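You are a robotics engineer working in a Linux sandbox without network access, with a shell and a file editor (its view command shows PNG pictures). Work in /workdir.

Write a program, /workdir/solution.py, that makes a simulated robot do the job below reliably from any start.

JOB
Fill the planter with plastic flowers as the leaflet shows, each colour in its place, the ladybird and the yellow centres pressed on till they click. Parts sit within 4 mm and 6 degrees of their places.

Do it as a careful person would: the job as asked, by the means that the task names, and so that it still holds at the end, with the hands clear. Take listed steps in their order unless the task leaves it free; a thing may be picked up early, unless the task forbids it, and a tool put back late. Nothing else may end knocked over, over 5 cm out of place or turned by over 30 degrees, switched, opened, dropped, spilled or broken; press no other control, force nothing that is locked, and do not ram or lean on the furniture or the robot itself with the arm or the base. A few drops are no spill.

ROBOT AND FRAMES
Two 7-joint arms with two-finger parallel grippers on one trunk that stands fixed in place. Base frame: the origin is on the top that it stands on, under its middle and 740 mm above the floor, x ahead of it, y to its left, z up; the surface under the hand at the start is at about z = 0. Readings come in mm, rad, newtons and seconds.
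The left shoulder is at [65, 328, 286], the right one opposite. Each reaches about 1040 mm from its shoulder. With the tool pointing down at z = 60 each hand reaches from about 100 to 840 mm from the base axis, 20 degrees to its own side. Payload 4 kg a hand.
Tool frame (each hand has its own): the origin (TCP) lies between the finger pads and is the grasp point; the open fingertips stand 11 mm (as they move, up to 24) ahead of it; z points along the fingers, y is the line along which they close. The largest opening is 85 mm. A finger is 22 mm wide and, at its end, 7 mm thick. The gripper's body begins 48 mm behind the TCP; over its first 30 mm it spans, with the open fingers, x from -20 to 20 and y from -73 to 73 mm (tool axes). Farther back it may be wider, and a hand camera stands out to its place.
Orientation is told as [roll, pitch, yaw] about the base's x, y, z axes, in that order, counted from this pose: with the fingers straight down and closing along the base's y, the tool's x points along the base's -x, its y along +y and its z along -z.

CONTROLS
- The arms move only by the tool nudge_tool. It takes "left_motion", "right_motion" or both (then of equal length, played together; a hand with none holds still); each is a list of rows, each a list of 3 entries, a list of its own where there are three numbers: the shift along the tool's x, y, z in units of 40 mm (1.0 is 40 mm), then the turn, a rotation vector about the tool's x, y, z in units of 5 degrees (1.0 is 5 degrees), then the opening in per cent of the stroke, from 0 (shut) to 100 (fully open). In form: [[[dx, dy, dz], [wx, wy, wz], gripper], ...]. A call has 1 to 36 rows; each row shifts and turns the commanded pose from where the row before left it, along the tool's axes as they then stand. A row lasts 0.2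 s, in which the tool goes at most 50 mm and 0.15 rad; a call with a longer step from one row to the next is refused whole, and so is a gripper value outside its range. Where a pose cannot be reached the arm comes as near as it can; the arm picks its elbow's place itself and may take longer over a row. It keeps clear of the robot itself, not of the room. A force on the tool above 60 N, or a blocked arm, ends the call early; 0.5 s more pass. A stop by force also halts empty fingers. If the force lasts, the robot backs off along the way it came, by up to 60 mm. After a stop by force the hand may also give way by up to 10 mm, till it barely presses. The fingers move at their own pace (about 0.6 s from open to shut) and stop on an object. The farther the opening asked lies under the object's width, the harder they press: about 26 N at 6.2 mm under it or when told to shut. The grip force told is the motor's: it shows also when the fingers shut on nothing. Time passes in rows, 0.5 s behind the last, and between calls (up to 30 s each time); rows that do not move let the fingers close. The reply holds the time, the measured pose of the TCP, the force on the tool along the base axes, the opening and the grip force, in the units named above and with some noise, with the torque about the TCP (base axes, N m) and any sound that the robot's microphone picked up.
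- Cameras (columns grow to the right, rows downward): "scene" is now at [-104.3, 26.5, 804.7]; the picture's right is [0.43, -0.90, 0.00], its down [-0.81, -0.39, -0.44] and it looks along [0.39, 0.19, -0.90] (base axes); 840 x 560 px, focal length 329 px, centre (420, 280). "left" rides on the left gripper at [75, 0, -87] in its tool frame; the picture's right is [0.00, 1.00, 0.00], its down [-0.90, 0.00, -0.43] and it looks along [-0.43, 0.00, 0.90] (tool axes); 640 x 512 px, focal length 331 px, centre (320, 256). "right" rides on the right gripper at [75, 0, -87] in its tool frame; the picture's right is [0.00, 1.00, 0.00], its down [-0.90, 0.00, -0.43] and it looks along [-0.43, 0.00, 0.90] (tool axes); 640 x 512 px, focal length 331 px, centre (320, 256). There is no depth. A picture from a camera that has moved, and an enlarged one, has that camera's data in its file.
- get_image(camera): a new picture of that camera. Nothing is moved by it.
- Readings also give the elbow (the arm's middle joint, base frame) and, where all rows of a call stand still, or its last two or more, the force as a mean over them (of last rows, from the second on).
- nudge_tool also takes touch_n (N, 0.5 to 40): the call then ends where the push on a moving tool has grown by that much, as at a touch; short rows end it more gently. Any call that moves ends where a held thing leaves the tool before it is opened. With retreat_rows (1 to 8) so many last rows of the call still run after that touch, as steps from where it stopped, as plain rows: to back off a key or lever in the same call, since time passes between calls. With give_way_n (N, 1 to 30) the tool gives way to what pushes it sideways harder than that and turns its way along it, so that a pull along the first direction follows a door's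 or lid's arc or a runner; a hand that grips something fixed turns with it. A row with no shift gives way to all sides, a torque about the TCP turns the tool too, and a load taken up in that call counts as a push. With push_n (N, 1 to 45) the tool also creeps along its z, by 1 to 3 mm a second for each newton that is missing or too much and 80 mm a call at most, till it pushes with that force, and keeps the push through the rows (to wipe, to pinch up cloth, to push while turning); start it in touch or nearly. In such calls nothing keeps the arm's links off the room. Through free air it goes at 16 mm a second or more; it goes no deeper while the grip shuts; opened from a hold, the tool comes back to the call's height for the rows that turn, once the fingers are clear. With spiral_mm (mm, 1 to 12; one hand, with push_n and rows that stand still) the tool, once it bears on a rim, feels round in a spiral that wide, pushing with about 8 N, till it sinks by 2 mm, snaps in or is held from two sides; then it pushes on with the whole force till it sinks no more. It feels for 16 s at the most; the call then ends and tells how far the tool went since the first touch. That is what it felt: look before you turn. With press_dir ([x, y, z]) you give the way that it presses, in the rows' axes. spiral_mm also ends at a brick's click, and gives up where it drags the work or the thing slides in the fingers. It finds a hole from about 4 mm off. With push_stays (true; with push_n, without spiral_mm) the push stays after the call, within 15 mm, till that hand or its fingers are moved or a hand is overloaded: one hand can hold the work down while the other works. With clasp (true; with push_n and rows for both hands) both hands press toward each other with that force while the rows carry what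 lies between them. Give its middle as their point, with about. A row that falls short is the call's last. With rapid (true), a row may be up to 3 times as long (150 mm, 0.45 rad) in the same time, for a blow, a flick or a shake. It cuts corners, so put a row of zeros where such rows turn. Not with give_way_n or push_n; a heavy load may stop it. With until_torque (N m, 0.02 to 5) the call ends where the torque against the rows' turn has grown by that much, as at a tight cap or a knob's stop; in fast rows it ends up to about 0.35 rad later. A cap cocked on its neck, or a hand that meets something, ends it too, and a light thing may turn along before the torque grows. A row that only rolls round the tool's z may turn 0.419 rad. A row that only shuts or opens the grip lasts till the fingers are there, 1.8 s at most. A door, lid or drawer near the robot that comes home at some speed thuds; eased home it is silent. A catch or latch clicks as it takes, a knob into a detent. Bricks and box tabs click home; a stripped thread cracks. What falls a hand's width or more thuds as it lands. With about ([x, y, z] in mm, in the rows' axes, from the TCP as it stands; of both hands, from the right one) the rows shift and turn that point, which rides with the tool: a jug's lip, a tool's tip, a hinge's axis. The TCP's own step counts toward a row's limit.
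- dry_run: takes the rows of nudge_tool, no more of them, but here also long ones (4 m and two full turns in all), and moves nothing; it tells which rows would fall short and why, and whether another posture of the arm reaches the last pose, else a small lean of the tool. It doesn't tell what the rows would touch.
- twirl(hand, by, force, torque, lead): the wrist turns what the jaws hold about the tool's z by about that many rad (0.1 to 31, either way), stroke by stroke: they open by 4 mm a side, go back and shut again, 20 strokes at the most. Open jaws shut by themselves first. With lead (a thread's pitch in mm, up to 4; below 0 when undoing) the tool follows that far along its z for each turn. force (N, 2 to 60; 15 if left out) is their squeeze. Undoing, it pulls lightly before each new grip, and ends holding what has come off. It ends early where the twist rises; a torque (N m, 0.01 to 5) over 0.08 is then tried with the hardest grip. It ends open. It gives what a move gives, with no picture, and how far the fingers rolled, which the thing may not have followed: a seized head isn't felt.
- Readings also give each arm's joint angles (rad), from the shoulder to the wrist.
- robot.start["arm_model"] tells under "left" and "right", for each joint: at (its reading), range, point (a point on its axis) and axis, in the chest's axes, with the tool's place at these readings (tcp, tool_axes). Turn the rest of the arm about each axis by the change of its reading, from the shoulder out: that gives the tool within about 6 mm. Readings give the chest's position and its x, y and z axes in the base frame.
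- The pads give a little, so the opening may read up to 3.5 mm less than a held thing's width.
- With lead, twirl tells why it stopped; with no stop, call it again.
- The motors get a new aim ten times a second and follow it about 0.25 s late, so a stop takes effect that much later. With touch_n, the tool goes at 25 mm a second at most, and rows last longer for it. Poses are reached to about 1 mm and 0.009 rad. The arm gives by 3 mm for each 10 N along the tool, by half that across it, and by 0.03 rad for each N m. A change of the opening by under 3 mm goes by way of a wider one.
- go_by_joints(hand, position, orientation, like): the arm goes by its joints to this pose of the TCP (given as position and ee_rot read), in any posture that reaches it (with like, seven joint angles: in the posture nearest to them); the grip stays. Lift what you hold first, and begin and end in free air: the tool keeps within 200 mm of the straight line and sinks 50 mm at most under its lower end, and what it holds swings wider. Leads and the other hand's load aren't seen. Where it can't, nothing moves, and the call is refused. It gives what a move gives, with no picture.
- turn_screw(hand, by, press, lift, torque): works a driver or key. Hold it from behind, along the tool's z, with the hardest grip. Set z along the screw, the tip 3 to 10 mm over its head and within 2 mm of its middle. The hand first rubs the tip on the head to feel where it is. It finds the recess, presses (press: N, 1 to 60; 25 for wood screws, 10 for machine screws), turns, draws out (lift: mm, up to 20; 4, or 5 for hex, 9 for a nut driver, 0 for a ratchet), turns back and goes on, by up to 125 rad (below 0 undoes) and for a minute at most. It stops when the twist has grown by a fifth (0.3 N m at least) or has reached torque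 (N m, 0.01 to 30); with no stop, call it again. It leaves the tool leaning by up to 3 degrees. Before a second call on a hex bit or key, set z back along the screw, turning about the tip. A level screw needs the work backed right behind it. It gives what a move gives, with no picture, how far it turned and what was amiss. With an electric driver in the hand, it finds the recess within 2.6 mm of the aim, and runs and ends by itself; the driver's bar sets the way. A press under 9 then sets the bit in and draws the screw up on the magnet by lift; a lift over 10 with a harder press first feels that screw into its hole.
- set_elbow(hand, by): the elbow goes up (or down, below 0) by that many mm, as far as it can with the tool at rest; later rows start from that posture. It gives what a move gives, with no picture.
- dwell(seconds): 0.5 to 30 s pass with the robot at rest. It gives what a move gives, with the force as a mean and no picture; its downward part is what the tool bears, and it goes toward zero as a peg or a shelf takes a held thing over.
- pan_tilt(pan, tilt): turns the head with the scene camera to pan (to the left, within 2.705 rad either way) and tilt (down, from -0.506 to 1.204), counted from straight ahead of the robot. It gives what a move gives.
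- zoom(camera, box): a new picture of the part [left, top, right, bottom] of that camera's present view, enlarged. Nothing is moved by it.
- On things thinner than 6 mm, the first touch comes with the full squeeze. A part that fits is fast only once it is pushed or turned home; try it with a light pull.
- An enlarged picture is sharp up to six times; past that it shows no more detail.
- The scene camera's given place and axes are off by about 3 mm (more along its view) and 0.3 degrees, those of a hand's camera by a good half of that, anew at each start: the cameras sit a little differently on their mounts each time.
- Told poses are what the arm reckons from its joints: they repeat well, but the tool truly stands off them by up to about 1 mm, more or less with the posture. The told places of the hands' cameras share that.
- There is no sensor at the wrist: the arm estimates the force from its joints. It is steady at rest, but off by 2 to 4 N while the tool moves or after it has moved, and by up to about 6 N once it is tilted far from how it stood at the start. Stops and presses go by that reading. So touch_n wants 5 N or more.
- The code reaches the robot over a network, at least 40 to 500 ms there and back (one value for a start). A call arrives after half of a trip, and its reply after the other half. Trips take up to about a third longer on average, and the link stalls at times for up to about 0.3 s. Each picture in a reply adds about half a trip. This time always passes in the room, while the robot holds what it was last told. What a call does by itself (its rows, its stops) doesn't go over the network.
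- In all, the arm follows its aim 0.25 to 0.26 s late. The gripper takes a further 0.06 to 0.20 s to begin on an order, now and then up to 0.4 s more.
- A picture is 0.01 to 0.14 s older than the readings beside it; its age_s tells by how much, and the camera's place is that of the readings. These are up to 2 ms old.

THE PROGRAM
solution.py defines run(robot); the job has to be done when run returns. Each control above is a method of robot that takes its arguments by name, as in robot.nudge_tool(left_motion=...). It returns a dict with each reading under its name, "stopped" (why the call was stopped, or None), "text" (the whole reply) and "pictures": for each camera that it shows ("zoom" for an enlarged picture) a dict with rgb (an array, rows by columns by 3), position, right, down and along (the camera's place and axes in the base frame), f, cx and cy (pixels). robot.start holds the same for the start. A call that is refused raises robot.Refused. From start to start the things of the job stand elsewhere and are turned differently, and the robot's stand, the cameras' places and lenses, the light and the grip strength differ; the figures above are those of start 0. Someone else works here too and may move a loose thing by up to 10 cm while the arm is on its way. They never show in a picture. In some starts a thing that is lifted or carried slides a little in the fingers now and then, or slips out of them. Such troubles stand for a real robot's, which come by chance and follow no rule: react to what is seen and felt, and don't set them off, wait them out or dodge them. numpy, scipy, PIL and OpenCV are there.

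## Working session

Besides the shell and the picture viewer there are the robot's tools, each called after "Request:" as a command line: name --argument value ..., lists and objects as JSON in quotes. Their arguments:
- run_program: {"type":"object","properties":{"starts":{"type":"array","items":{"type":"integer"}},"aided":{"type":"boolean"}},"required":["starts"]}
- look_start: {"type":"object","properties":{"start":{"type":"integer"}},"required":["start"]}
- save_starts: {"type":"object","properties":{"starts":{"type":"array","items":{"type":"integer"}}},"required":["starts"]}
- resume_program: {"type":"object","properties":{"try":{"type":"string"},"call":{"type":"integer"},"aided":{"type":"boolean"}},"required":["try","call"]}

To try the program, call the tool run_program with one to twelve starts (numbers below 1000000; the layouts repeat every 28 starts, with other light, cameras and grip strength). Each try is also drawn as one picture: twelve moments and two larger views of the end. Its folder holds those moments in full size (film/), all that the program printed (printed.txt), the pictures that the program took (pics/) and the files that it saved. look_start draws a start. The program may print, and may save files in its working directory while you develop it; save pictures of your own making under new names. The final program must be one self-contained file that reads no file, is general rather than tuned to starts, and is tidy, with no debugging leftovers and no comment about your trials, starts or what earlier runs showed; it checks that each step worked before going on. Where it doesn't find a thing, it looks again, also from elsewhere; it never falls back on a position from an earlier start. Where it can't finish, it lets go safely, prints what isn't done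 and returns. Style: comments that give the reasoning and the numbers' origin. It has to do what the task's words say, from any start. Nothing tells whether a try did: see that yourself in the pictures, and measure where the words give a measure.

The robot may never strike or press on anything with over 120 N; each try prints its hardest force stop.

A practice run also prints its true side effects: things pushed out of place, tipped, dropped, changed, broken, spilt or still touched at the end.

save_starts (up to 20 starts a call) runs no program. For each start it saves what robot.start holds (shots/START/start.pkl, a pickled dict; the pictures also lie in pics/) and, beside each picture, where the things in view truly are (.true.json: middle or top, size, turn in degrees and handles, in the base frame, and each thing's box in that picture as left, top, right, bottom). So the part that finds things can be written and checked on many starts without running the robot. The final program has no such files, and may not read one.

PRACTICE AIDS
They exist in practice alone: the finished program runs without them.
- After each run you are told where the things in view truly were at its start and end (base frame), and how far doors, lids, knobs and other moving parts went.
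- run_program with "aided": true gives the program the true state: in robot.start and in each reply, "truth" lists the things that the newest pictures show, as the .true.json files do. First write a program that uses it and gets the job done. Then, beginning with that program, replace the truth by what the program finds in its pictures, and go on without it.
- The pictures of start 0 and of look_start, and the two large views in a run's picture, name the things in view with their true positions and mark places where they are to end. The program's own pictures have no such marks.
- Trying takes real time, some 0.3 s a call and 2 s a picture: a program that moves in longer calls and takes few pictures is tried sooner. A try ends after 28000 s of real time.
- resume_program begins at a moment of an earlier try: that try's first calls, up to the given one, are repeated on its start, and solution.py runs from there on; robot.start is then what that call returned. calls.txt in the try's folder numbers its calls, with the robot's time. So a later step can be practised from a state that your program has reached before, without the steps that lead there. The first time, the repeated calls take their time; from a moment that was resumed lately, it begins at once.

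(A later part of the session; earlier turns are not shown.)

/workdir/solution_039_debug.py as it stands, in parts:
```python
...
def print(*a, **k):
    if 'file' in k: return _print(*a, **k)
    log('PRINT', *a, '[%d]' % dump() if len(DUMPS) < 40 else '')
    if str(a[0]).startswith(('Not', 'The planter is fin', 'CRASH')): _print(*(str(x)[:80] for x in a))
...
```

Request:
run_program --starts '[56,57,58,59,60,61,62,63,64,65,66,67]'

```text
start 56: the program ran to its end; ended at 1526 s after 862 calls; force stops 0; side effects: none; picture: runs/042_start56/film.png
truly, at the start (base frame, mm): marbled planter middle [239.0, 92.0, 24.0], turned -23.0 degrees; tall stem middle [463.0, -140.0, 78.0], turned -92.0 degrees; flower head middle [627.0, 429.0, 6.0], turned -151.0 degrees; leaf collar middle [364.0, 353.0, 7.0], turned -108.0 degrees; short stem middle [460.0, -232.0, 58.0], turned -92.0 degrees; flower head middle [529.0, 434.0, 6.0], turned -12.0 degrees; tall stem middle [462.0, -186.0, 78.0], turned -92.0 degrees; leaf collar middle [296.0, 226.0, 7.0], turned -14.0 degrees; short stem middle [465.0, -94.0, 58.0], turned -92.0 degrees; flower head middle [233.0, 316.0, 6.0], turned -125.0 degrees; tall stem middle [459.0, -278.0, 78.0], turned -92.0 degrees; flower head middle [535.0, 583.0, 6.0], turned -75.0 degrees; leaf collar middle [313.0, 553.0, 7.0], turned 134.0 degrees; flower centre middle [213.0, -179.0, 7.0], turned -85.0 degrees; flower centre middle [242.0, -112.0, 7.0], turned 143.0 degrees; flower centre middle [94.0, -72.0, 7.0], turned 117.0 degrees
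truly, at the end (base frame, mm): marbled planter middle [181.0, 62.0, 24.0], turned -23.0 degrees; tall stem middle [74.0, 118.0, 84.0], turned -115.0 degrees; flower head middle [75.0, 120.0, 143.0], turned 49.0 degrees; leaf collar middle [184.0, 71.0, 77.0], turned -23.0 degrees; short stem middle [240.0, 47.0, 64.0], turned -115.0 degrees; flower head middle [127.0, 93.0, 103.0], turned -167.0 degrees; tall stem middle [184.0, 71.0, 84.0], turned -25.0 degrees; flower head middle [187.0, 71.0, 143.0], turned -23.0 degrees; leaf collar middle [74.0, 118.0, 77.0], turned 157.0 degrees; short stem middle [130.0, 94.0, 64.0], turned 65.0 degrees; flower head middle [237.0, 47.0, 103.0], turned -169.0 degrees; tall stem middle [295.0, 24.0, 84.0], turned -26.0 degrees; flower head middle [296.0, 25.0, 143.0], turned 48.0 degrees; leaf collar middle [295.0, 23.0, 77.0], turned 157.0 degrees; flower centre middle [74.0, 118.0, 156.0], turned -109.0 degrees; flower centre middle [240.0, 47.0, 116.0], turned 149.0 degrees
Getting ready: the views of the planter do not agree.
The red ladybird: it is not to be seen in its seat.
The planter is finished.

start 57: the program ran to its end; ended at 1383 s after 847 calls; force stops 0; side effects: none; picture: runs/042_start57/film.png
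truly, at the start (base frame, mm): marbled planter middle [379.0, 153.0, 24.0], turned -69.0 degrees; tall stem middle [484.0, -98.0, 78.0], turned -87.0 degrees; flower head middle [338.0, 368.0, 6.0], turned -45.0 degrees; leaf collar middle [211.0, 171.0, 7.0], turned -92.0 degrees; short stem middle [489.0, -190.0, 58.0], turned -87.0 degrees; flower head middle [298.0, 497.0, 6.0], turned -113.0 degrees; tall stem middle [487.0, -144.0, 78.0], turned -87.0 degrees; leaf collar middle [483.0, 383.0, 7.0], turned -143.0 degrees; short stem middle [482.0, -52.0, 58.0], turned -87.0 degrees; tall stem middle [491.0, -236.0, 78.0], turned -87.0 degrees; flower head middle [510.0, 480.0, 6.0], turned 158.0 degrees; leaf collar middle [188.0, 388.0, 7.0], turned -27.0 degrees; flower centre middle [153.0, 78.0, 7.0], turned -144.0 degrees; flower centre middle [548.0, -172.0, 7.0], turned 108.0 degrees; flower centre middle [256.0, -51.0, 7.0], turned -36.0 degrees; flower centre middle [109.0, -19.0, 7.0], turned -79.0 degrees
truly, at the end (base frame, mm): marbled planter middle [379.0, 153.0, 24.0], turned -69.0 degrees; tall stem middle [344.0, 269.0, 84.0], turned 10.0 degrees; flower head middle [346.0, 267.0, 143.0], turned -68.0 degrees; leaf collar middle [344.0, 268.0, 77.0], turned 111.0 degrees; short stem middle [410.0, 101.0, 64.0], turned 8.0 degrees; flower head middle [364.0, 214.0, 103.0], turned 147.0 degrees; tall stem middle [388.0, 157.0, 84.0], turned -51.0 degrees; flower head middle [386.0, 158.0, 143.0], turned 147.0 degrees; leaf collar middle [389.0, 157.0, 77.0], turned -68.0 degrees; short stem middle [366.0, 213.0, 64.0], turned -140.0 degrees; flower head middle [411.0, 100.0, 103.0], turned -70.0 degrees; tall stem middle [432.0, 45.0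, 84.0], turned -96.0 degrees; flower head middle [430.0, 46.0, 143.0], turned 147.0 degrees; leaf collar middle [432.0, 45.0, 77.0], turned -68.0 degrees; flower centre middle [410.0, 101.0, 116.0], turned -153.0 degrees; flower centre middle [388.0, 157.0, 156.0], turned 115.0 degrees
The teal leaf collar of flower 1: the right arm did not arrive (stopped (right hand): the held thing left the tool; the commanded pose is now the measured one).
The planter is finished.

start 58: the program ran to its end; ended at 1166 s after 850 calls; force stops 0; side effects: none; picture: runs/042_start58/film.png
truly, at the start (base frame, mm): marbled planter middle [250.0, 10.0, 24.0], turned -90.0 degrees; tall stem middle [390.0, -290.0, 78.0], turned -83.0 degrees; flower head middle [418.0, 195.0, 6.0], turned -175.0 degrees; leaf collar middle [373.0, -93.0, 7.0], turned 104.0 degrees; short stem middle [402.0, -381.0, 58.0], turned -83.0 degrees; flower head middle [141.0, 21.0, 6.0], turned 166.0 degrees; tall stem middle [396.0, -336.0, 78.0], turned -83.0 degrees; flower head middle [334.0, 202.0, 6.0], turned -103.0 degrees; leaf collar middle [393.0, 122.0, 7.0], turned 22.0 degrees; short stem middle [384.0, -245.0, 58.0], turned -83.0 degrees; flower head middle [175.0, 265.0, 6.0], turned -153.0 degrees; tall stem middle [408.0, -427.0, 78.0], turned -83.0 degrees; flower head middle [404.0, 393.0, 6.0], turned 117.0 degrees; leaf collar middle [227.0, 357.0, 7.0], turned 172.0 degrees; flower centre middle [216.0, -181.0, 7.0], turned 34.0 degrees; flower centre middle [250.0, -255.0, 7.0], turned -118.0 degrees
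truly, at the end (base frame, mm): marbled planter middle [250.0, 11.0, 24.0], turned -90.0 degrees; tall stem middle [260.0, 131.0, 84.0], turned 8.0 degrees; flower head middle [258.0, 133.0, 143.0], turned 126.0 degrees; leaf collar middle [260.0, 131.0, 77.0], turned -90.0 degrees; short stem middle [260.0, -49.0, 64.0], turned -8.0 degrees; flower head middle [258.0, 73.0, 103.0], turned 126.0 degrees; tall stem middle [260.0, 11.0, 84.0], turned -21.0 degrees; flower head middle [258.0, 10.0, 143.0], turned -164.0 degrees; leaf collar middle [260.0, 11.0, 77.0], turned -90.0 degrees; flower head middle [260.0, -51.0, 103.0], turned -90.0 degrees; tall stem middle [260.0, -109.0, 84.0], turned -23.0 degrees; flower head middle [260.0, -107.0, 143.0], turned 54.0 degrees; leaf collar middle [260.0, -109.0, 77.0], turned 91.0 degrees; flower centre middle [260.0, 71.0, 116.0], turned 110.0 degrees; flower centre middle [260.0, 11.0, 156.0], turned -118.0 degrees; flower centre middle [260.0, -49.0, 116.0], turned 117.0 degrees
The teal leaf collar of flower 1: it would not go in.
The planter is finished.

start 59: the program ran to its end; ended at 1307 s after 862 calls; force stops 0; side effects: none; picture: runs/042_start59/film.png
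truly, at the start (base frame, mm): marbled planter middle [162.0, 118.0, 24.0], turned -97.0 degrees; tall stem middle [500.0, -209.0, 78.0], turned -90.0 degrees; flower head middle [356.0, 323.0, 6.0], turned -115.0 degrees; leaf collar middle [261.0, 445.0, 7.0], turned 162.0 degrees; short stem middle [500.0, -301.0, 58.0], turned -90.0 degrees; flower head middle [610.0, 315.0, 6.0], turned 26.0 degrees; tall stem middle [500.0, -255.0, 78.0], turned -90.0 degrees; flower head middle [484.0, 403.0, 6.0], turned -30.0 degrees; leaf collar middle [280.0, 38.0, 7.0], turned -169.0 degrees; short stem middle [500.0, -163.0, 58.0], turned -90.0 degrees; flower head middle [271.0, 259.0, 6.0], turned 175.0 degrees; tall stem middle [500.0, -347.0, 78.0], turned -90.0 degrees; flower head middle [326.0, 153.0, 6.0], turned -116.0 degrees; leaf collar middle [593.0, 409.0, 7.0], turned -42.0 degrees; flower centre middle [476.0, -72.0, 7.0], turned -20.0 degrees; flower centre middle [340.0, -198.0, 7.0], turned -63.0 degrees
truly, at the end (base frame, mm): marbled planter middle [165.0, 119.0, 24.0], turned -97.0 degrees; tall stem middle [189.0, 236.0, 84.0], turned 9.0 degrees; flower head middle [189.0, 234.0, 143.0], turned -97.0 degrees; leaf collar middle [175.0, 118.0, 77.0], turned 83.0 degrees; short stem middle [168.0, 58.0, 64.0], turned 9.0 degrees; flower head middle [180.0, 176.0, 103.0], turned -169.0 degrees; tall stem middle [175.0, 118.0, 84.0], turned -37.0 degrees; flower head middle [177.0, 117.0, 143.0], turned -25.0 degrees; leaf collar middle [189.0, 237.0, 77.0], turned -97.0 degrees; short stem middle [182.0, 177.0, 64.0], turned 40.0 degrees; flower head middle [166.0, 57.0, 103.0], turned -169.0 degrees; tall stem middle [161.0, -2.0, 84.0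], turned -68.0 degrees; flower head middle [161.0, -4.0, 143.0], turned -97.0 degrees; leaf collar middle [161.0, -2.0, 77.0], turned 83.0 degrees; flower centre middle [161.0, -2.0, 156.0], turned 3.0 degrees; flower centre middle [175.0, 118.0, 156.0], turned -70.0 degrees
The teal leaf collar of flower 5: it is no longer where it was seen.
The planter is finished.

start 60: the program ran to its end; ended at 1430 s after 855 calls; force stops 0; side effects: none; picture: runs/042_start60/film.png
truly, at the start (base frame, mm): marbled planter middle [213.0, -39.0, 24.0], turned -143.0 degrees; tall stem middle [485.0, -336.0, 78.0], turned -90.0 degrees; flower head middle [380.0, 395.0, 6.0], turned 87.0 degrees; leaf collar middle [274.0, 314.0, 7.0], turned -95.0 degrees; short stem middle [485.0, -428.0, 58.0], turned -90.0 degrees; flower head middle [447.0, -67.0, 6.0], turned 74.0 degrees; tall stem middle [485.0, -382.0, 78.0], turned -90.0 degrees; flower head middle [496.0, 361.0, 6.0], turned -95.0 degrees; leaf collar middle [134.0, 248.0, 7.0], turned 55.0 degrees; short stem middle [485.0, -290.0, 58.0], turned -90.0 degrees; flower head middle [219.0, 209.0, 6.0], turned 114.0 degrees; tall stem middle [485.0, -474.0, 78.0], turned -90.0 degrees; flower head middle [436.0, 195.0, 6.0], turned 53.0 degrees; leaf collar middle [501.0, 278.0, 7.0], turned 64.0 degrees; flower centre middle [148.0, -255.0, 7.0], turned 176.0 degrees; flower centre middle [44.0, -248.0, 7.0], turned -70.0 degrees
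truly, at the end (base frame, mm): marbled planter middle [213.0, -39.0, 24.0], turned -143.0 degrees; tall stem middle [314.0, 26.0, 84.0], turned -67.0 degrees; flower head middle [315.0, 28.0, 143.0], turned 73.0 degrees; leaf collar middle [219.0, -47.0, 77.0], turned -142.0 degrees; short stem middle [171.0, -83.0, 64.0], turned -68.0 degrees; flower head middle [269.0, -10.0, 103.0], turned 1.0 degrees; tall stem middle [219.0, -47.0, 84.0], turned -22.0 degrees; flower head middle [217.0, -48.0, 143.0], turned -143.0 degrees; leaf collar middle [315.0, 26.0, 77.0], turned -142.0 degrees; short stem middle [267.0, -10.0, 64.0], turned -68.0 degrees; flower head middle [172.0, -81.0, 103.0], turned 73.0 degrees; tall stem middle [124.0, -120.0, 84.0], turned -23.0 degrees; flower head middle [126.0, -120.0, 143.0], turned 1.0 degrees; leaf collar middle [124.0, -120.0, 77.0], turned -143.0 degrees; flower centre middle [314.0, 26.0, 156.0], turned 123.0 degrees; flower centre middle [124.0, -120.0, 156.0], turned 86.0 degrees
The teal leaf collar of flower 3: it is no longer where it was seen.
The yellow centre of flower 3: the left arm did not arrive (it fell short).
The yellow centre of flower 5: the left arm did not arrive (it fell short).
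The planter is finished.

start 61: the program ran to its end; ended at 1435 s after 784 calls; force stops 0; side effects: none; picture: runs/042_start61/film.png
truly, at the start (base frame, mm): marbled planter middle [310.0, -21.0, 24.0], turned -90.0 degrees; tall stem middle [442.0, -237.0, 78.0], turned -106.0 degrees; flower head middle [293.0, 188.0, 6.0], turned -107.0 degrees; leaf collar middle [477.0, 115.0, 7.0], turned -77.0 degrees; short stem middle [418.0, -326.0, 58.0], turned -106.0 degrees; flower head middle [113.0, 147.0, 6.0], turned -18.0 degrees; tall stem middle [430.0, -282.0, 78.0], turned -106.0 degrees; flower head middle [225.0, 72.0, 6.0], turned -110.0 degrees; leaf collar middle [219.0, 351.0, 7.0], turned 81.0 degrees; short stem middle [455.0, -193.0, 58.0], turned -106.0 degrees; flower head middle [441.0, 311.0, 6.0], turned -101.0 degrees; tall stem middle [405.0, -370.0, 78.0], turned -106.0 degrees; flower head middle [441.0, -78.0, 6.0], turned 128.0 degrees; leaf collar middle [402.0, 136.0, 7.0], turned -4.0 degrees; flower centre middle [430.0, 52.0, 7.0], turned 79.0 degrees; flower centre middle [183.0, -73.0, 7.0], turned 180.0 degrees
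truly, at the end (base frame, mm): marbled planter middle [310.0, -21.0, 24.0], turned -90.0 degrees; tall stem middle [320.0, 99.0, 84.0], turned -166.0 degrees; flower head middle [319.0, 100.0, 143.0], turned 127.0 degrees; leaf collar middle [320.0, -21.0, 77.0], turned 90.0 degrees; short stem middle [320.0, -81.0, 64.0], turned -166.0 degrees; flower head middle [321.0, 37.0, 103.0], turned -90.0 degrees; tall stem middle [320.0, -21.0, 84.0], turned -62.0 degrees; flower head middle [321.0, -20.0, 143.0], turned 54.0 degrees; leaf collar middle [319.0, -141.0, 77.0], turned 90.0 degrees; short stem middle [321.0, 39.0, 64.0], turned -1.0 degrees; flower head middle [320.0, -84.0, 103.0], turned -90.0 degrees; tall stem middle [319.0, -141.0, 84.0], turned -46.0 degrees; flower head middle [317.0, -142.0, 143.0], turned -164.0 degrees; leaf collar middle [320.0, 99.0, 77.0], turned -90.0 degrees; flower centre middle [320.0, -21.0, 156.0], turned 3.0 degrees; flower centre middle [320.0, 99.0, 156.0], turned -121.0 degrees
The planter is finished.

start 62: the program ran to its end; ended at 1131 s after 837 calls; force stops 0; side effects: none; picture: runs/042_start62/film.png
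truly, at the start (base frame, mm): marbled planter middle [274.0, 17.0, 24.0], turned -8.0 degrees; tall stem middle [537.0, -241.0, 78.0], turned -94.0 degrees; flower head middle [433.0, 472.0, 6.0], turned 57.0 degrees; leaf collar middle [380.0, 246.0, 7.0], turned 51.0 degrees; short stem middle [532.0, -333.0, 58.0], turned -94.0 degrees; flower head middle [174.0, 422.0, 6.0], turned -139.0 degrees; tall stem middle [534.0, -287.0, 78.0], turned -94.0 degrees; flower head middle [263.0, 359.0, 6.0], turned -84.0 degrees; leaf collar middle [300.0, 178.0, 7.0], turned -112.0 degrees; short stem middle [540.0, -195.0, 58.0], turned -94.0 degrees; flower head middle [218.0, 141.0, 6.0], turned -116.0 degrees; tall stem middle [529.0, -379.0, 78.0], turned -94.0 degrees; flower head middle [483.0, 378.0, 6.0], turned 136.0 degrees; leaf collar middle [588.0, 430.0, 7.0], turned 38.0 degrees; flower centre middle [466.0, -98.0, 7.0], turned 50.0 degrees; flower centre middle [378.0, -211.0, 7.0], turned -54.0 degrees
truly, at the end (base frame, mm): marbled planter middle [275.0, 17.0, 24.0], turned -8.0 degrees; tall stem middle [157.0, 43.0, 84.0], turned -102.0 degrees; flower head middle [160.0, 43.0, 143.0], turned -7.0 degrees; leaf collar middle [276.0, 26.0, 77.0], turned -8.0 degrees; short stem middle [336.0, 18.0, 64.0], turned -102.0 degrees; flower head middle [217.0, 37.0, 103.0], turned 64.0 degrees; tall stem middle [276.0, 27.0, 84.0], turned -26.0 degrees; flower head middle [277.0, 25.0, 143.0], turned -81.0 degrees; leaf collar middle [157.0, 43.0, 77.0], turned -7.0 degrees; short stem middle [217.0, 35.0, 64.0], turned -87.0 degrees; flower head middle [334.0, 17.0, 103.0], turned -153.0 degrees; tall stem middle [395.0, 10.0, 84.0], turned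 -41.0 degrees; flower head middle [396.0, 12.0, 143.0], turned 64.0 degrees; leaf collar middle [395.0, 10.0, 77.0], turned -8.0 degrees; flower centre middle [157.0, 43.0, 156.0], turned 102.0 degrees; flower centre middle [276.0, 27.0, 156.0], turned -17.0 degrees
The planter is finished.

start 63: the program ran to its end; ended at 1248 s after 876 calls; force stops 0; side effects: none; picture: runs/042_start63/film.png
truly, at the start (base frame, mm): marbled planter middle [246.0, 31.0, 24.0], turned 171.0 degrees; tall stem middle [440.0, -214.0, 78.0], turned -94.0 degrees; flower head middle [221.0, 178.0, 6.0], turned 167.0 degrees; leaf collar middle [333.0, 145.0, 7.0], turned 84.0 degrees; short stem middle [435.0, -306.0, 58.0], turned -94.0 degrees; flower head middle [311.0, -163.0, 6.0], turned 78.0 degrees; tall stem middle [438.0, -260.0, 78.0], turned -94.0 degrees; flower head middle [222.0, 288.0, 6.0], turned -23.0 degrees; leaf collar middle [565.0, 173.0, 7.0], turned 13.0 degrees; short stem middle [443.0, -169.0, 58.0], turned -94.0 degrees; flower head middle [427.0, 349.0, 6.0], turned -1.0 degrees; tall stem middle [432.0, -352.0, 78.0], turned -94.0 degrees; flower head middle [197.0, 384.0, 6.0], turned 46.0 degrees; leaf collar middle [453.0, 199.0, 7.0], turned -169.0 degrees; flower centre middle [273.0, -81.0, 7.0], turned 122.0 degrees; flower centre middle [542.0, -399.0, 7.0], turned 100.0 degrees
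truly, at the end (base frame, mm): marbled planter middle [246.0, 31.0, 24.0], turned 171.0 degrees; tall stem middle [363.0, 2.0, 84.0], turned -118.0 degrees; flower head middle [361.0, 2.0, 143.0], turned 171.0 degrees; leaf collar middle [363.0, 3.0, 77.0], turned -9.0 degrees; short stem middle [186.0, 31.0, 64.0], turned -102.0 degrees; flower head middle [304.0, 10.0, 103.0], turned -118.0 degrees; tall stem middle [245.0, 21.0, 84.0], turned -43.0 degrees; flower head middle [247.0, 20.0, 143.0], turned -46.0 degrees; leaf collar middle [126.0, 40.0, 77.0], turned -9.0 degrees; flower head middle [188.0, 29.0, 103.0], turned -45.0 degrees; tall stem middle [126.0, 40.0, 84.0], turned -42.0 degrees; flower head middle [124.0, 40.0, 143.0], turned 172.0 degrees; leaf collar middle [245.0, 22.0, 77.0], turned 171.0 degrees; flower centre middle [305.0, 12.0, 116.0], turned 144.0 degrees; flower centre middle [245.0, 21.0, 156.0], turned 165.0 degrees; flower centre middle [186.0, 31.0, 116.0], turned 160.0 degrees
The teal leaf collar of flower 5: the fingers could not get at it.
The teal leaf collar of flower 5: the fingers could not get at it.
The planter is finished.

start 64: the program ran to its end; ended at 1291 s after 851 calls; force stops 0; side effects: none; picture: runs/042_start64/film.png
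truly, at the start (base frame, mm): marbled planter middle [311.0, 63.0, 24.0], turned -93.0 degrees; tall stem middle [432.0, -203.0, 78.0], turned -102.0 degrees; flower head middle [478.0, 243.0, 6.0], turned 1.0 degrees; leaf collar middle [391.0, -9.0, 7.0], turned -93.0 degrees; short stem middle [413.0, -292.0, 58.0], turned -102.0 degrees; flower head middle [194.0, 337.0, 6.0], turned -35.0 degrees; tall stem middle [423.0, -247.0, 78.0], turned -102.0 degrees; flower head middle [285.0, 324.0, 6.0], turned -39.0 degrees; leaf collar middle [490.0, 158.0, 7.0], turned 49.0 degrees; short stem middle [442.0, -158.0, 58.0], turned -102.0 degrees; flower head middle [643.0, 356.0, 6.0], turned -108.0 degrees; tall stem middle [403.0, -337.0, 78.0], turned -102.0 degrees; flower head middle [144.0, 200.0, 6.0], turned 108.0 degrees; leaf collar middle [307.0, 247.0, 7.0], turned -1.0 degrees; flower centre middle [547.0, -226.0, 7.0], turned -42.0 degrees; flower centre middle [398.0, 101.0, 7.0], turned 15.0 degrees
truly, at the end (base frame, mm): marbled planter middle [312.0, 62.0, 24.0], turned -93.0 degrees; tall stem middle [328.0, 182.0, 84.0], turned -165.0 degrees; flower head middle [326.0, 180.0, 143.0], turned -166.0 degrees; leaf collar middle [328.0, 182.0, 77.0], turned -93.0 degrees; short stem middle [318.0, 2.0, 64.0], turned -165.0 degrees; flower head middle [327.0, 121.0, 103.0], turned -20.0 degrees; tall stem middle [322.0, 62.0, 84.0], turned -60.0 degrees; flower head middle [322.0, 60.0, 143.0], turned -93.0 degrees; leaf collar middle [315.0, -58.0, 77.0], turned 87.0 degrees; short stem middle [325.0, 122.0, 64.0], turned -30.0 degrees; flower head middle [317.0, 3.0, 103.0], turned 122.0 degrees; tall stem middle [316.0, -58.0, 84.0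], turned -45.0 degrees; flower head middle [316.0, -56.0, 143.0], turned 51.0 degrees; leaf collar middle [322.0, 61.0, 77.0], turned 87.0 degrees; flower centre middle [322.0, 62.0, 156.0], turned 15.0 degrees; flower centre middle [325.0, 122.0, 116.0], turned -19.0 degrees
The teal leaf collar of flower 1: the fingers could not get at it.
The teal leaf collar of flower 3: the fingers could not get at it.
The planter is finished.

start 65: the program ran to its end; ended at 1235 s after 845 calls; force stops 0; side effects: none; picture: runs/042_start65/film.png
truly, at the start (base frame, mm): marbled planter middle [221.0, -91.0, 24.0], turned 176.0 degrees; tall stem middle [500.0, -309.0, 78.0], turned -90.0 degrees; flower head middle [256.0, 258.0, 6.0], turned -154.0 degrees; leaf collar middle [365.0, 124.0, 7.0], turned 86.0 degrees; short stem middle [500.0, -401.0, 58.0], turned -90.0 degrees; flower head middle [244.0, 148.0, 6.0], turned 79.0 degrees; tall stem middle [500.0, -355.0, 78.0], turned -90.0 degrees; flower head middle [541.0, 333.0, 6.0], turned 80.0 degrees; leaf collar middle [205.0, 63.0, 7.0], turned -176.0 degrees; short stem middle [500.0, -263.0, 58.0], turned -90.0 degrees; flower head middle [308.0, 34.0, 6.0], turned 164.0 degrees; tall stem middle [500.0, -447.0, 78.0], turned -90.0 degrees; flower head middle [513.0, -97.0, 6.0], turned -166.0 degrees; leaf collar middle [462.0, 193.0, 7.0], turned -84.0 degrees; flower centre middle [343.0, -370.0, 7.0], turned 126.0 degrees; flower centre middle [141.0, -236.0, 7.0], turned 37.0 degrees
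truly, at the end (base frame, mm): marbled planter middle [221.0, -91.0, 24.0], turned 176.0 degrees; tall stem middle [341.0, -109.0, 84.0], turned 42.0 degrees; flower head middle [340.0, -111.0, 143.0], turned -112.0 degrees; leaf collar middle [221.0, -101.0, 77.0], turned -4.0 degrees; short stem middle [161.0, -97.0, 64.0], turned -79.0 degrees; flower head middle [279.0, -103.0, 103.0], turned 104.0 degrees; tall stem middle [220.0, -101.0, 84.0], turned -49.0 degrees; flower head middle [222.0, -102.0, 143.0], turned -39.0 degrees; leaf collar middle [340.0, -109.0, 77.0], turned 176.0 degrees; short stem middle [281.0, -105.0, 64.0], turned 41.0 degrees; flower head middle [159.0, -98.0, 103.0], turned 176.0 degrees; tall stem middle [101.0, -93.0, 84.0], turned -32.0 degrees; flower head middle [100.0, -92.0, 143.0], turned 104.0 degrees; leaf collar middle [101.0, -94.0, 77.0], turned -4.0 degrees; flower centre middle [161.0, -97.0, 116.0], turned -177.0 degrees; flower centre middle [280.0, -105.0, 116.0], turned -27.0 degrees
The pink head of flower 5: the right arm did not arrive (stopped in row 3 (right hand): the held thing left the tool; the commanded pose is now the measured one).
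The planter is finished.

start 66: the program ran to its end; ended at 1848 s after 1199 calls; force stops 0; side effects: none; picture: runs/042_start66/film.png
truly, at the start (base frame, mm): marbled planter middle [176.0, 193.0, 24.0], turned -4.0 degrees; tall stem middle [456.0, -45.0, 78.0], turned -91.0 degrees; flower head middle [380.0, 468.0, 6.0], turned 147.0 degrees; leaf collar middle [448.0, 525.0, 7.0], turned 80.0 degrees; short stem middle [455.0, -137.0, 58.0], turned -91.0 degrees; flower head middle [395.0, 118.0, 6.0], turned 42.0 degrees; tall stem middle [455.0, -91.0, 78.0], turned -91.0 degrees; flower head middle [468.0, 449.0, 6.0], turned 166.0 degrees; leaf collar middle [626.0, 418.0, 7.0], turned 44.0 degrees; short stem middle [457.0, 1.0, 58.0], turned -91.0 degrees; tall stem middle [454.0, -183.0, 78.0], turned -91.0 degrees; flower head middle [491.0, 289.0, 6.0], turned -109.0 degrees; leaf collar middle [288.0, 297.0, 7.0], turned -158.0 degrees; flower centre middle [300.0, 56.0, 7.0], turned 102.0 degrees; flower centre middle [177.0, -165.0, 7.0], turned -15.0 degrees; flower centre middle [352.0, 53.0, 7.0], turned 158.0 degrees
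truly, at the end (base frame, mm): marbled planter middle [175.0, 192.0, 24.0], turned -3.0 degrees; tall stem middle [56.0, 209.0, 84.0], turned 132.0 degrees; flower head middle [56.0, 211.0, 143.0], turned 68.0 degrees; leaf collar middle [176.0, 203.0, 77.0], turned 177.0 degrees; short stem middle [236.0, 198.0, 64.0], turned -94.0 degrees; flower head middle [118.0, 206.0, 103.0], turned -4.0 degrees; tall stem middle [176.0, 202.0, 84.0], turned 27.0 degrees; flower head middle [176.0, 205.0, 143.0], turned 68.0 degrees; leaf collar middle [295.0, 195.0, 77.0], turned 177.0 degrees; short stem middle [116.0, 205.0, 64.0], turned 56.0 degrees; flower head middle [234.0, 197.0, 103.0], turned -149.0 degrees; tall stem middle [296.0, 195.0, 84.0], turned -35.0 degrees; flower head middle [294.0, 193.0, 143.0], turned -148.0 degrees; leaf collar middle [56.0, 209.0, 77.0], turned -4.0 degrees; flower centre middle [236.0, 198.0, 116.0], turned 68.0 degrees; flower centre middle [176.0, 202.0, 156.0], turned -2.0 degrees
The green short stem of flower 2: its seat cannot be made out.
The teal leaf collar of flower 1: it would not go in.
The teal leaf collar of flower 1: it would not go in.
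The teal leaf collar of flower 3: it would not go in.
The teal leaf collar of flower 3: the right arm did not arrive (stopped (right hand): the held thing left the tool; the commanded pose is now the measured one).
The planter is finished.

start 67: the program ran to its end; ended at 1401 s after 868 calls; force stops 0; side effects: none; picture: runs/042_start67/film.png
truly, at the start (base frame, mm): marbled planter middle [156.0, 133.0, 24.0], turned 173.0 degrees; tall stem middle [459.0, -200.0, 78.0], turned -55.0 degrees; flower head middle [364.0, 260.0, 6.0], turned -53.0 degrees; leaf collar middle [297.0, 521.0, 7.0], turned -142.0 degrees; short stem middle [511.0, -275.0, 58.0], turned -55.0 degrees; flower head middle [383.0, 507.0, 6.0], turned -36.0 degrees; tall stem middle [485.0, -237.0, 78.0], turned -55.0 degrees; flower head middle [405.0, 357.0, 6.0], turned -90.0 degrees; leaf collar middle [493.0, 455.0, 7.0], turned -8.0 degrees; short stem middle [432.0, -162.0, 58.0], turned -55.0 degrees; flower head middle [227.0, 386.0, 6.0], turned -113.0 degrees; tall stem middle [538.0, -313.0, 78.0], turned -55.0 degrees; flower head middle [388.0, 425.0, 6.0], turned -180.0 degrees; leaf collar middle [417.0, 177.0, 7.0], turned -45.0 degrees; flower centre middle [187.0, -50.0, 7.0], turned 47.0 degrees; flower centre middle [270.0, -222.0, 7.0], turned -127.0 degrees
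truly, at the end (base frame, mm): marbled planter middle [156.0, 134.0, 24.0], turned 173.0 degrees; tall stem middle [274.0, 110.0, 84.0], turned 90.0 degrees; flower head middle [276.0, 111.0, 143.0], turned 29.0 degrees; leaf collar middle [155.0, 124.0, 77.0], turned 174.0 degrees; flower head middle [212.0, 117.0, 103.0], turned 173.0 degrees; tall stem middle [155.0, 124.0, 84.0], turned 5.0 degrees; flower head middle [154.0, 121.0, 143.0], turned -116.0 degrees; leaf collar middle [36.0, 138.0, 77.0], turned -7.0 degrees; short stem middle [214.0, 116.0, 64.0], turned -76.0 degrees; flower head middle [97.0, 130.0, 103.0], turned -43.0 degrees; tall stem middle [35.0, 138.0, 84.0], turned 58.0 degrees; flower head middle [37.0, 137.0, 143.0], turned -43.0 degrees; leaf collar middle [274.0, 110.0, 77.0], turned 174.0 degrees; flower centre middle [214.0, 116.0, 116.0], turned 130.0 degrees; flower centre middle [35.0, 138.0, 156.0], turned -44.0 degrees; flower centre middle [95.0, 131.0, 116.0], turned -176.0 degrees
The yellow centre of flower 5: there is nowhere to look at it from.
The planter is finished.
```

```bash
cd /workdir && ls runs/042_start56 runs/042_start56/film; ls runs/042_start56/pics | tail -8; python -c "
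from PIL import Image
import glob
for f in sorted(glob.glob('runs/042_start56/film/*'))[-3:]: 
    print(f, Image.open(f).size if f.endswith(('png','jpg')) else '')
print(Image.open('runs/042_start56/film.png').size)"
```

```text
runs/042_start56:
calls.txt
film
film.png
pics
printed.txt
solution.py

runs/042_start56/film:
00_0s.png
01_42s.png
02_96s.png
03_167s.png
04_230s.png
05_355s.png
06_545s.png
07_673s.png
08_832s.png
09_1028s.png
10_1265s.png
11_1526s.png
911_left.json
911_left.png
912_zoom.json
912_zoom.png
916_left.json
916_left.png
917_zoom.json
917_zoom.png
runs/042_start56/film/09_1028s.png (640, 400)
runs/042_start56/film/10_1265s.png (640, 400)
runs/042_start56/film/11_1526s.png (640, 400)
(1280, 1000)
```

View /workdir/runs/042_start56/film.png

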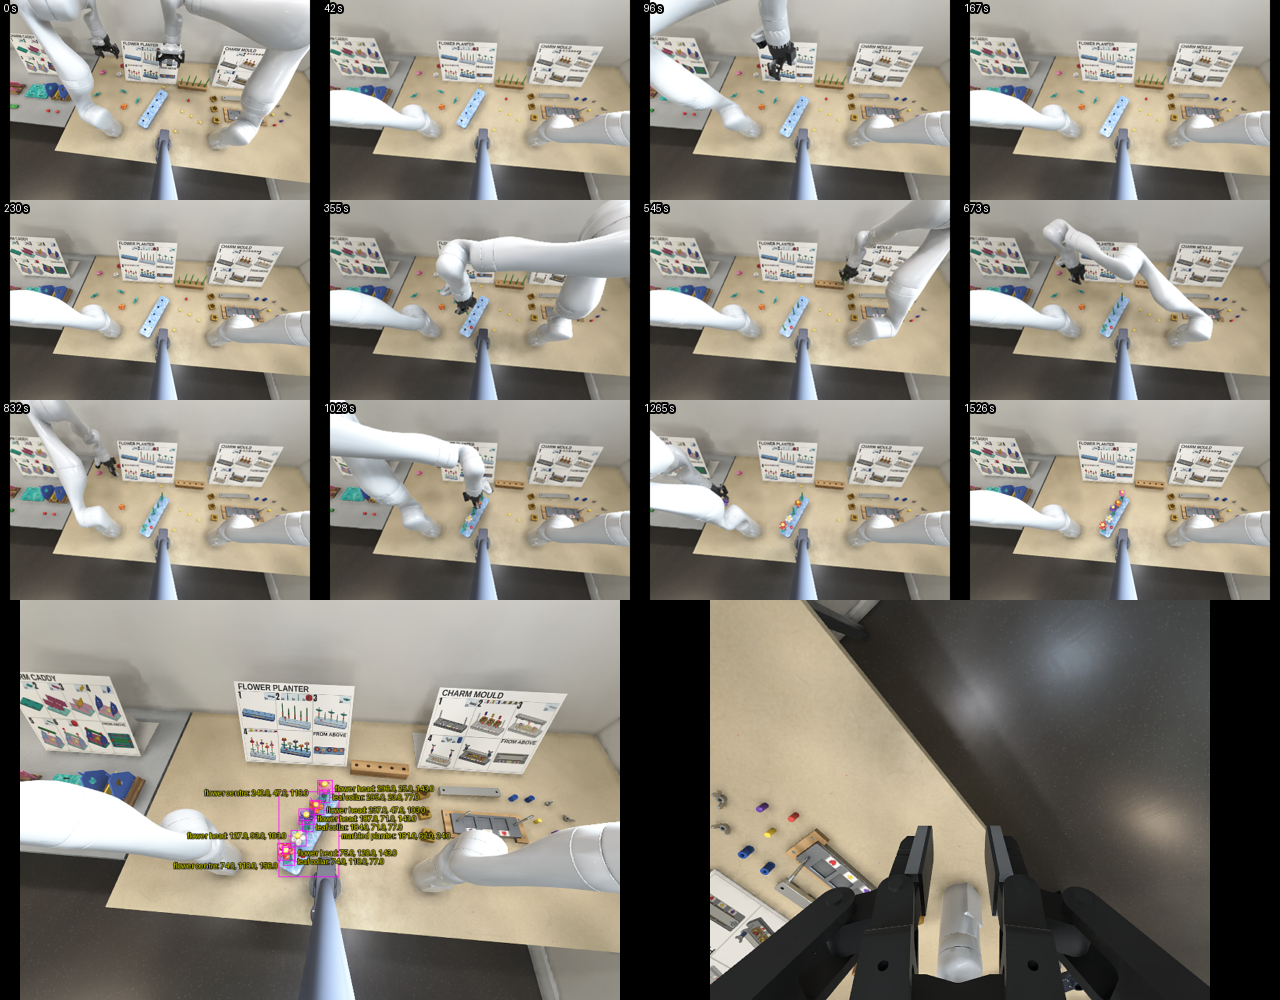

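```bash
cd /workdir && for s in 56 57 58 59 60 61 62 63 64 65 66 67; do echo -n "$s: "; ls runs/042_start$s/pics/*.png | sed 's/.*\///' | sort -n | tail -6 | tr '\n' ' '; echo; done; tail -12 runs/042_start56/calls.txt | cut -c1-200; grep -c -i click runs/042_start*/calls.txt; grep -n "def inspect\|def check\|def finish\|def run" solution.py
```

```text
56: 906_left.png 907_zoom.png 911_left.png 912_zoom.png 916_left.png 917_zoom.png 
57: 889_left.png 890_zoom.png 894_left.png 895_zoom.png 899_left.png 900_zoom.png 
58: 889_right.png 890_zoom.png 894_right.png 895_zoom.png 899_right.png 900_zoom.png 
59: 902_left.png 903_zoom.png 907_left.png 908_zoom.png 912_left.png 913_zoom.png 
60: 896_left.png 897_zoom.png 902_left.png 903_zoom.png 908_left.png 909_zoom.png 
61: 827_right.png 828_zoom.png 832_right.png 833_zoom.png 837_right.png 838_zoom.png 
62: 874_left.png 875_zoom.png 879_left.png 880_zoom.png 884_left.png 885_zoom.png 
63: 916_right.png 917_zoom.png 921_right.png 922_zoom.png 926_right.png 927_zoom.png 
64: 892_left.png 893_zoom.png 897_left.png 898_zoom.png 902_left.png 903_zoom.png 
65: 885_right.png 886_zoom.png 890_right.png 891_zoom.png 895_right.png 896_zoom.png 
66: 1244_left.png 1245_zoom.png 1250_left.png 1251_zoom.png 1255_left.png 1256_zoom.png 
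67: 901_right.png 902_zoom.png 906_right.png 907_zoom.png 918_left.png 919_zoom.png 
851 1505.0 s nudge_tool
852 1505.3 s get_image
853 1506.6 s zoom
854 1509.0 s go_by_joints
855 1510.0 s nudge_tool
856 1511.0 s nudge_tool
857 1511.3 s get_image
858 1512.3 s zoom
859 1514.7 s nudge_tool
860 1518.3 s go_by_joints
861 1522.0 s go_by_joints
862 1525.7 s go_by_joints
runs/042_start56/calls.txt:0
runs/042_start57/calls.txt:0
runs/042_start58/calls.txt:0
runs/042_start59/calls.txt:0
runs/042_start60/calls.txt:0
runs/042_start61/calls.txt:0
runs/042_start62/calls.txt:0
runs/042_start63/calls.txt:0
runs/042_start64/calls.txt:0
runs/042_start65/calls.txt:0
runs/042_start66/calls.txt:0
runs/042_start67/calls.txt:0
1053:    def check_arrival(self, target):
2144:    def check_hold(self, arm):
2291:    def inspect(self, arm, seat):
2391:    def finish(self):
2406:def run(robot):
```

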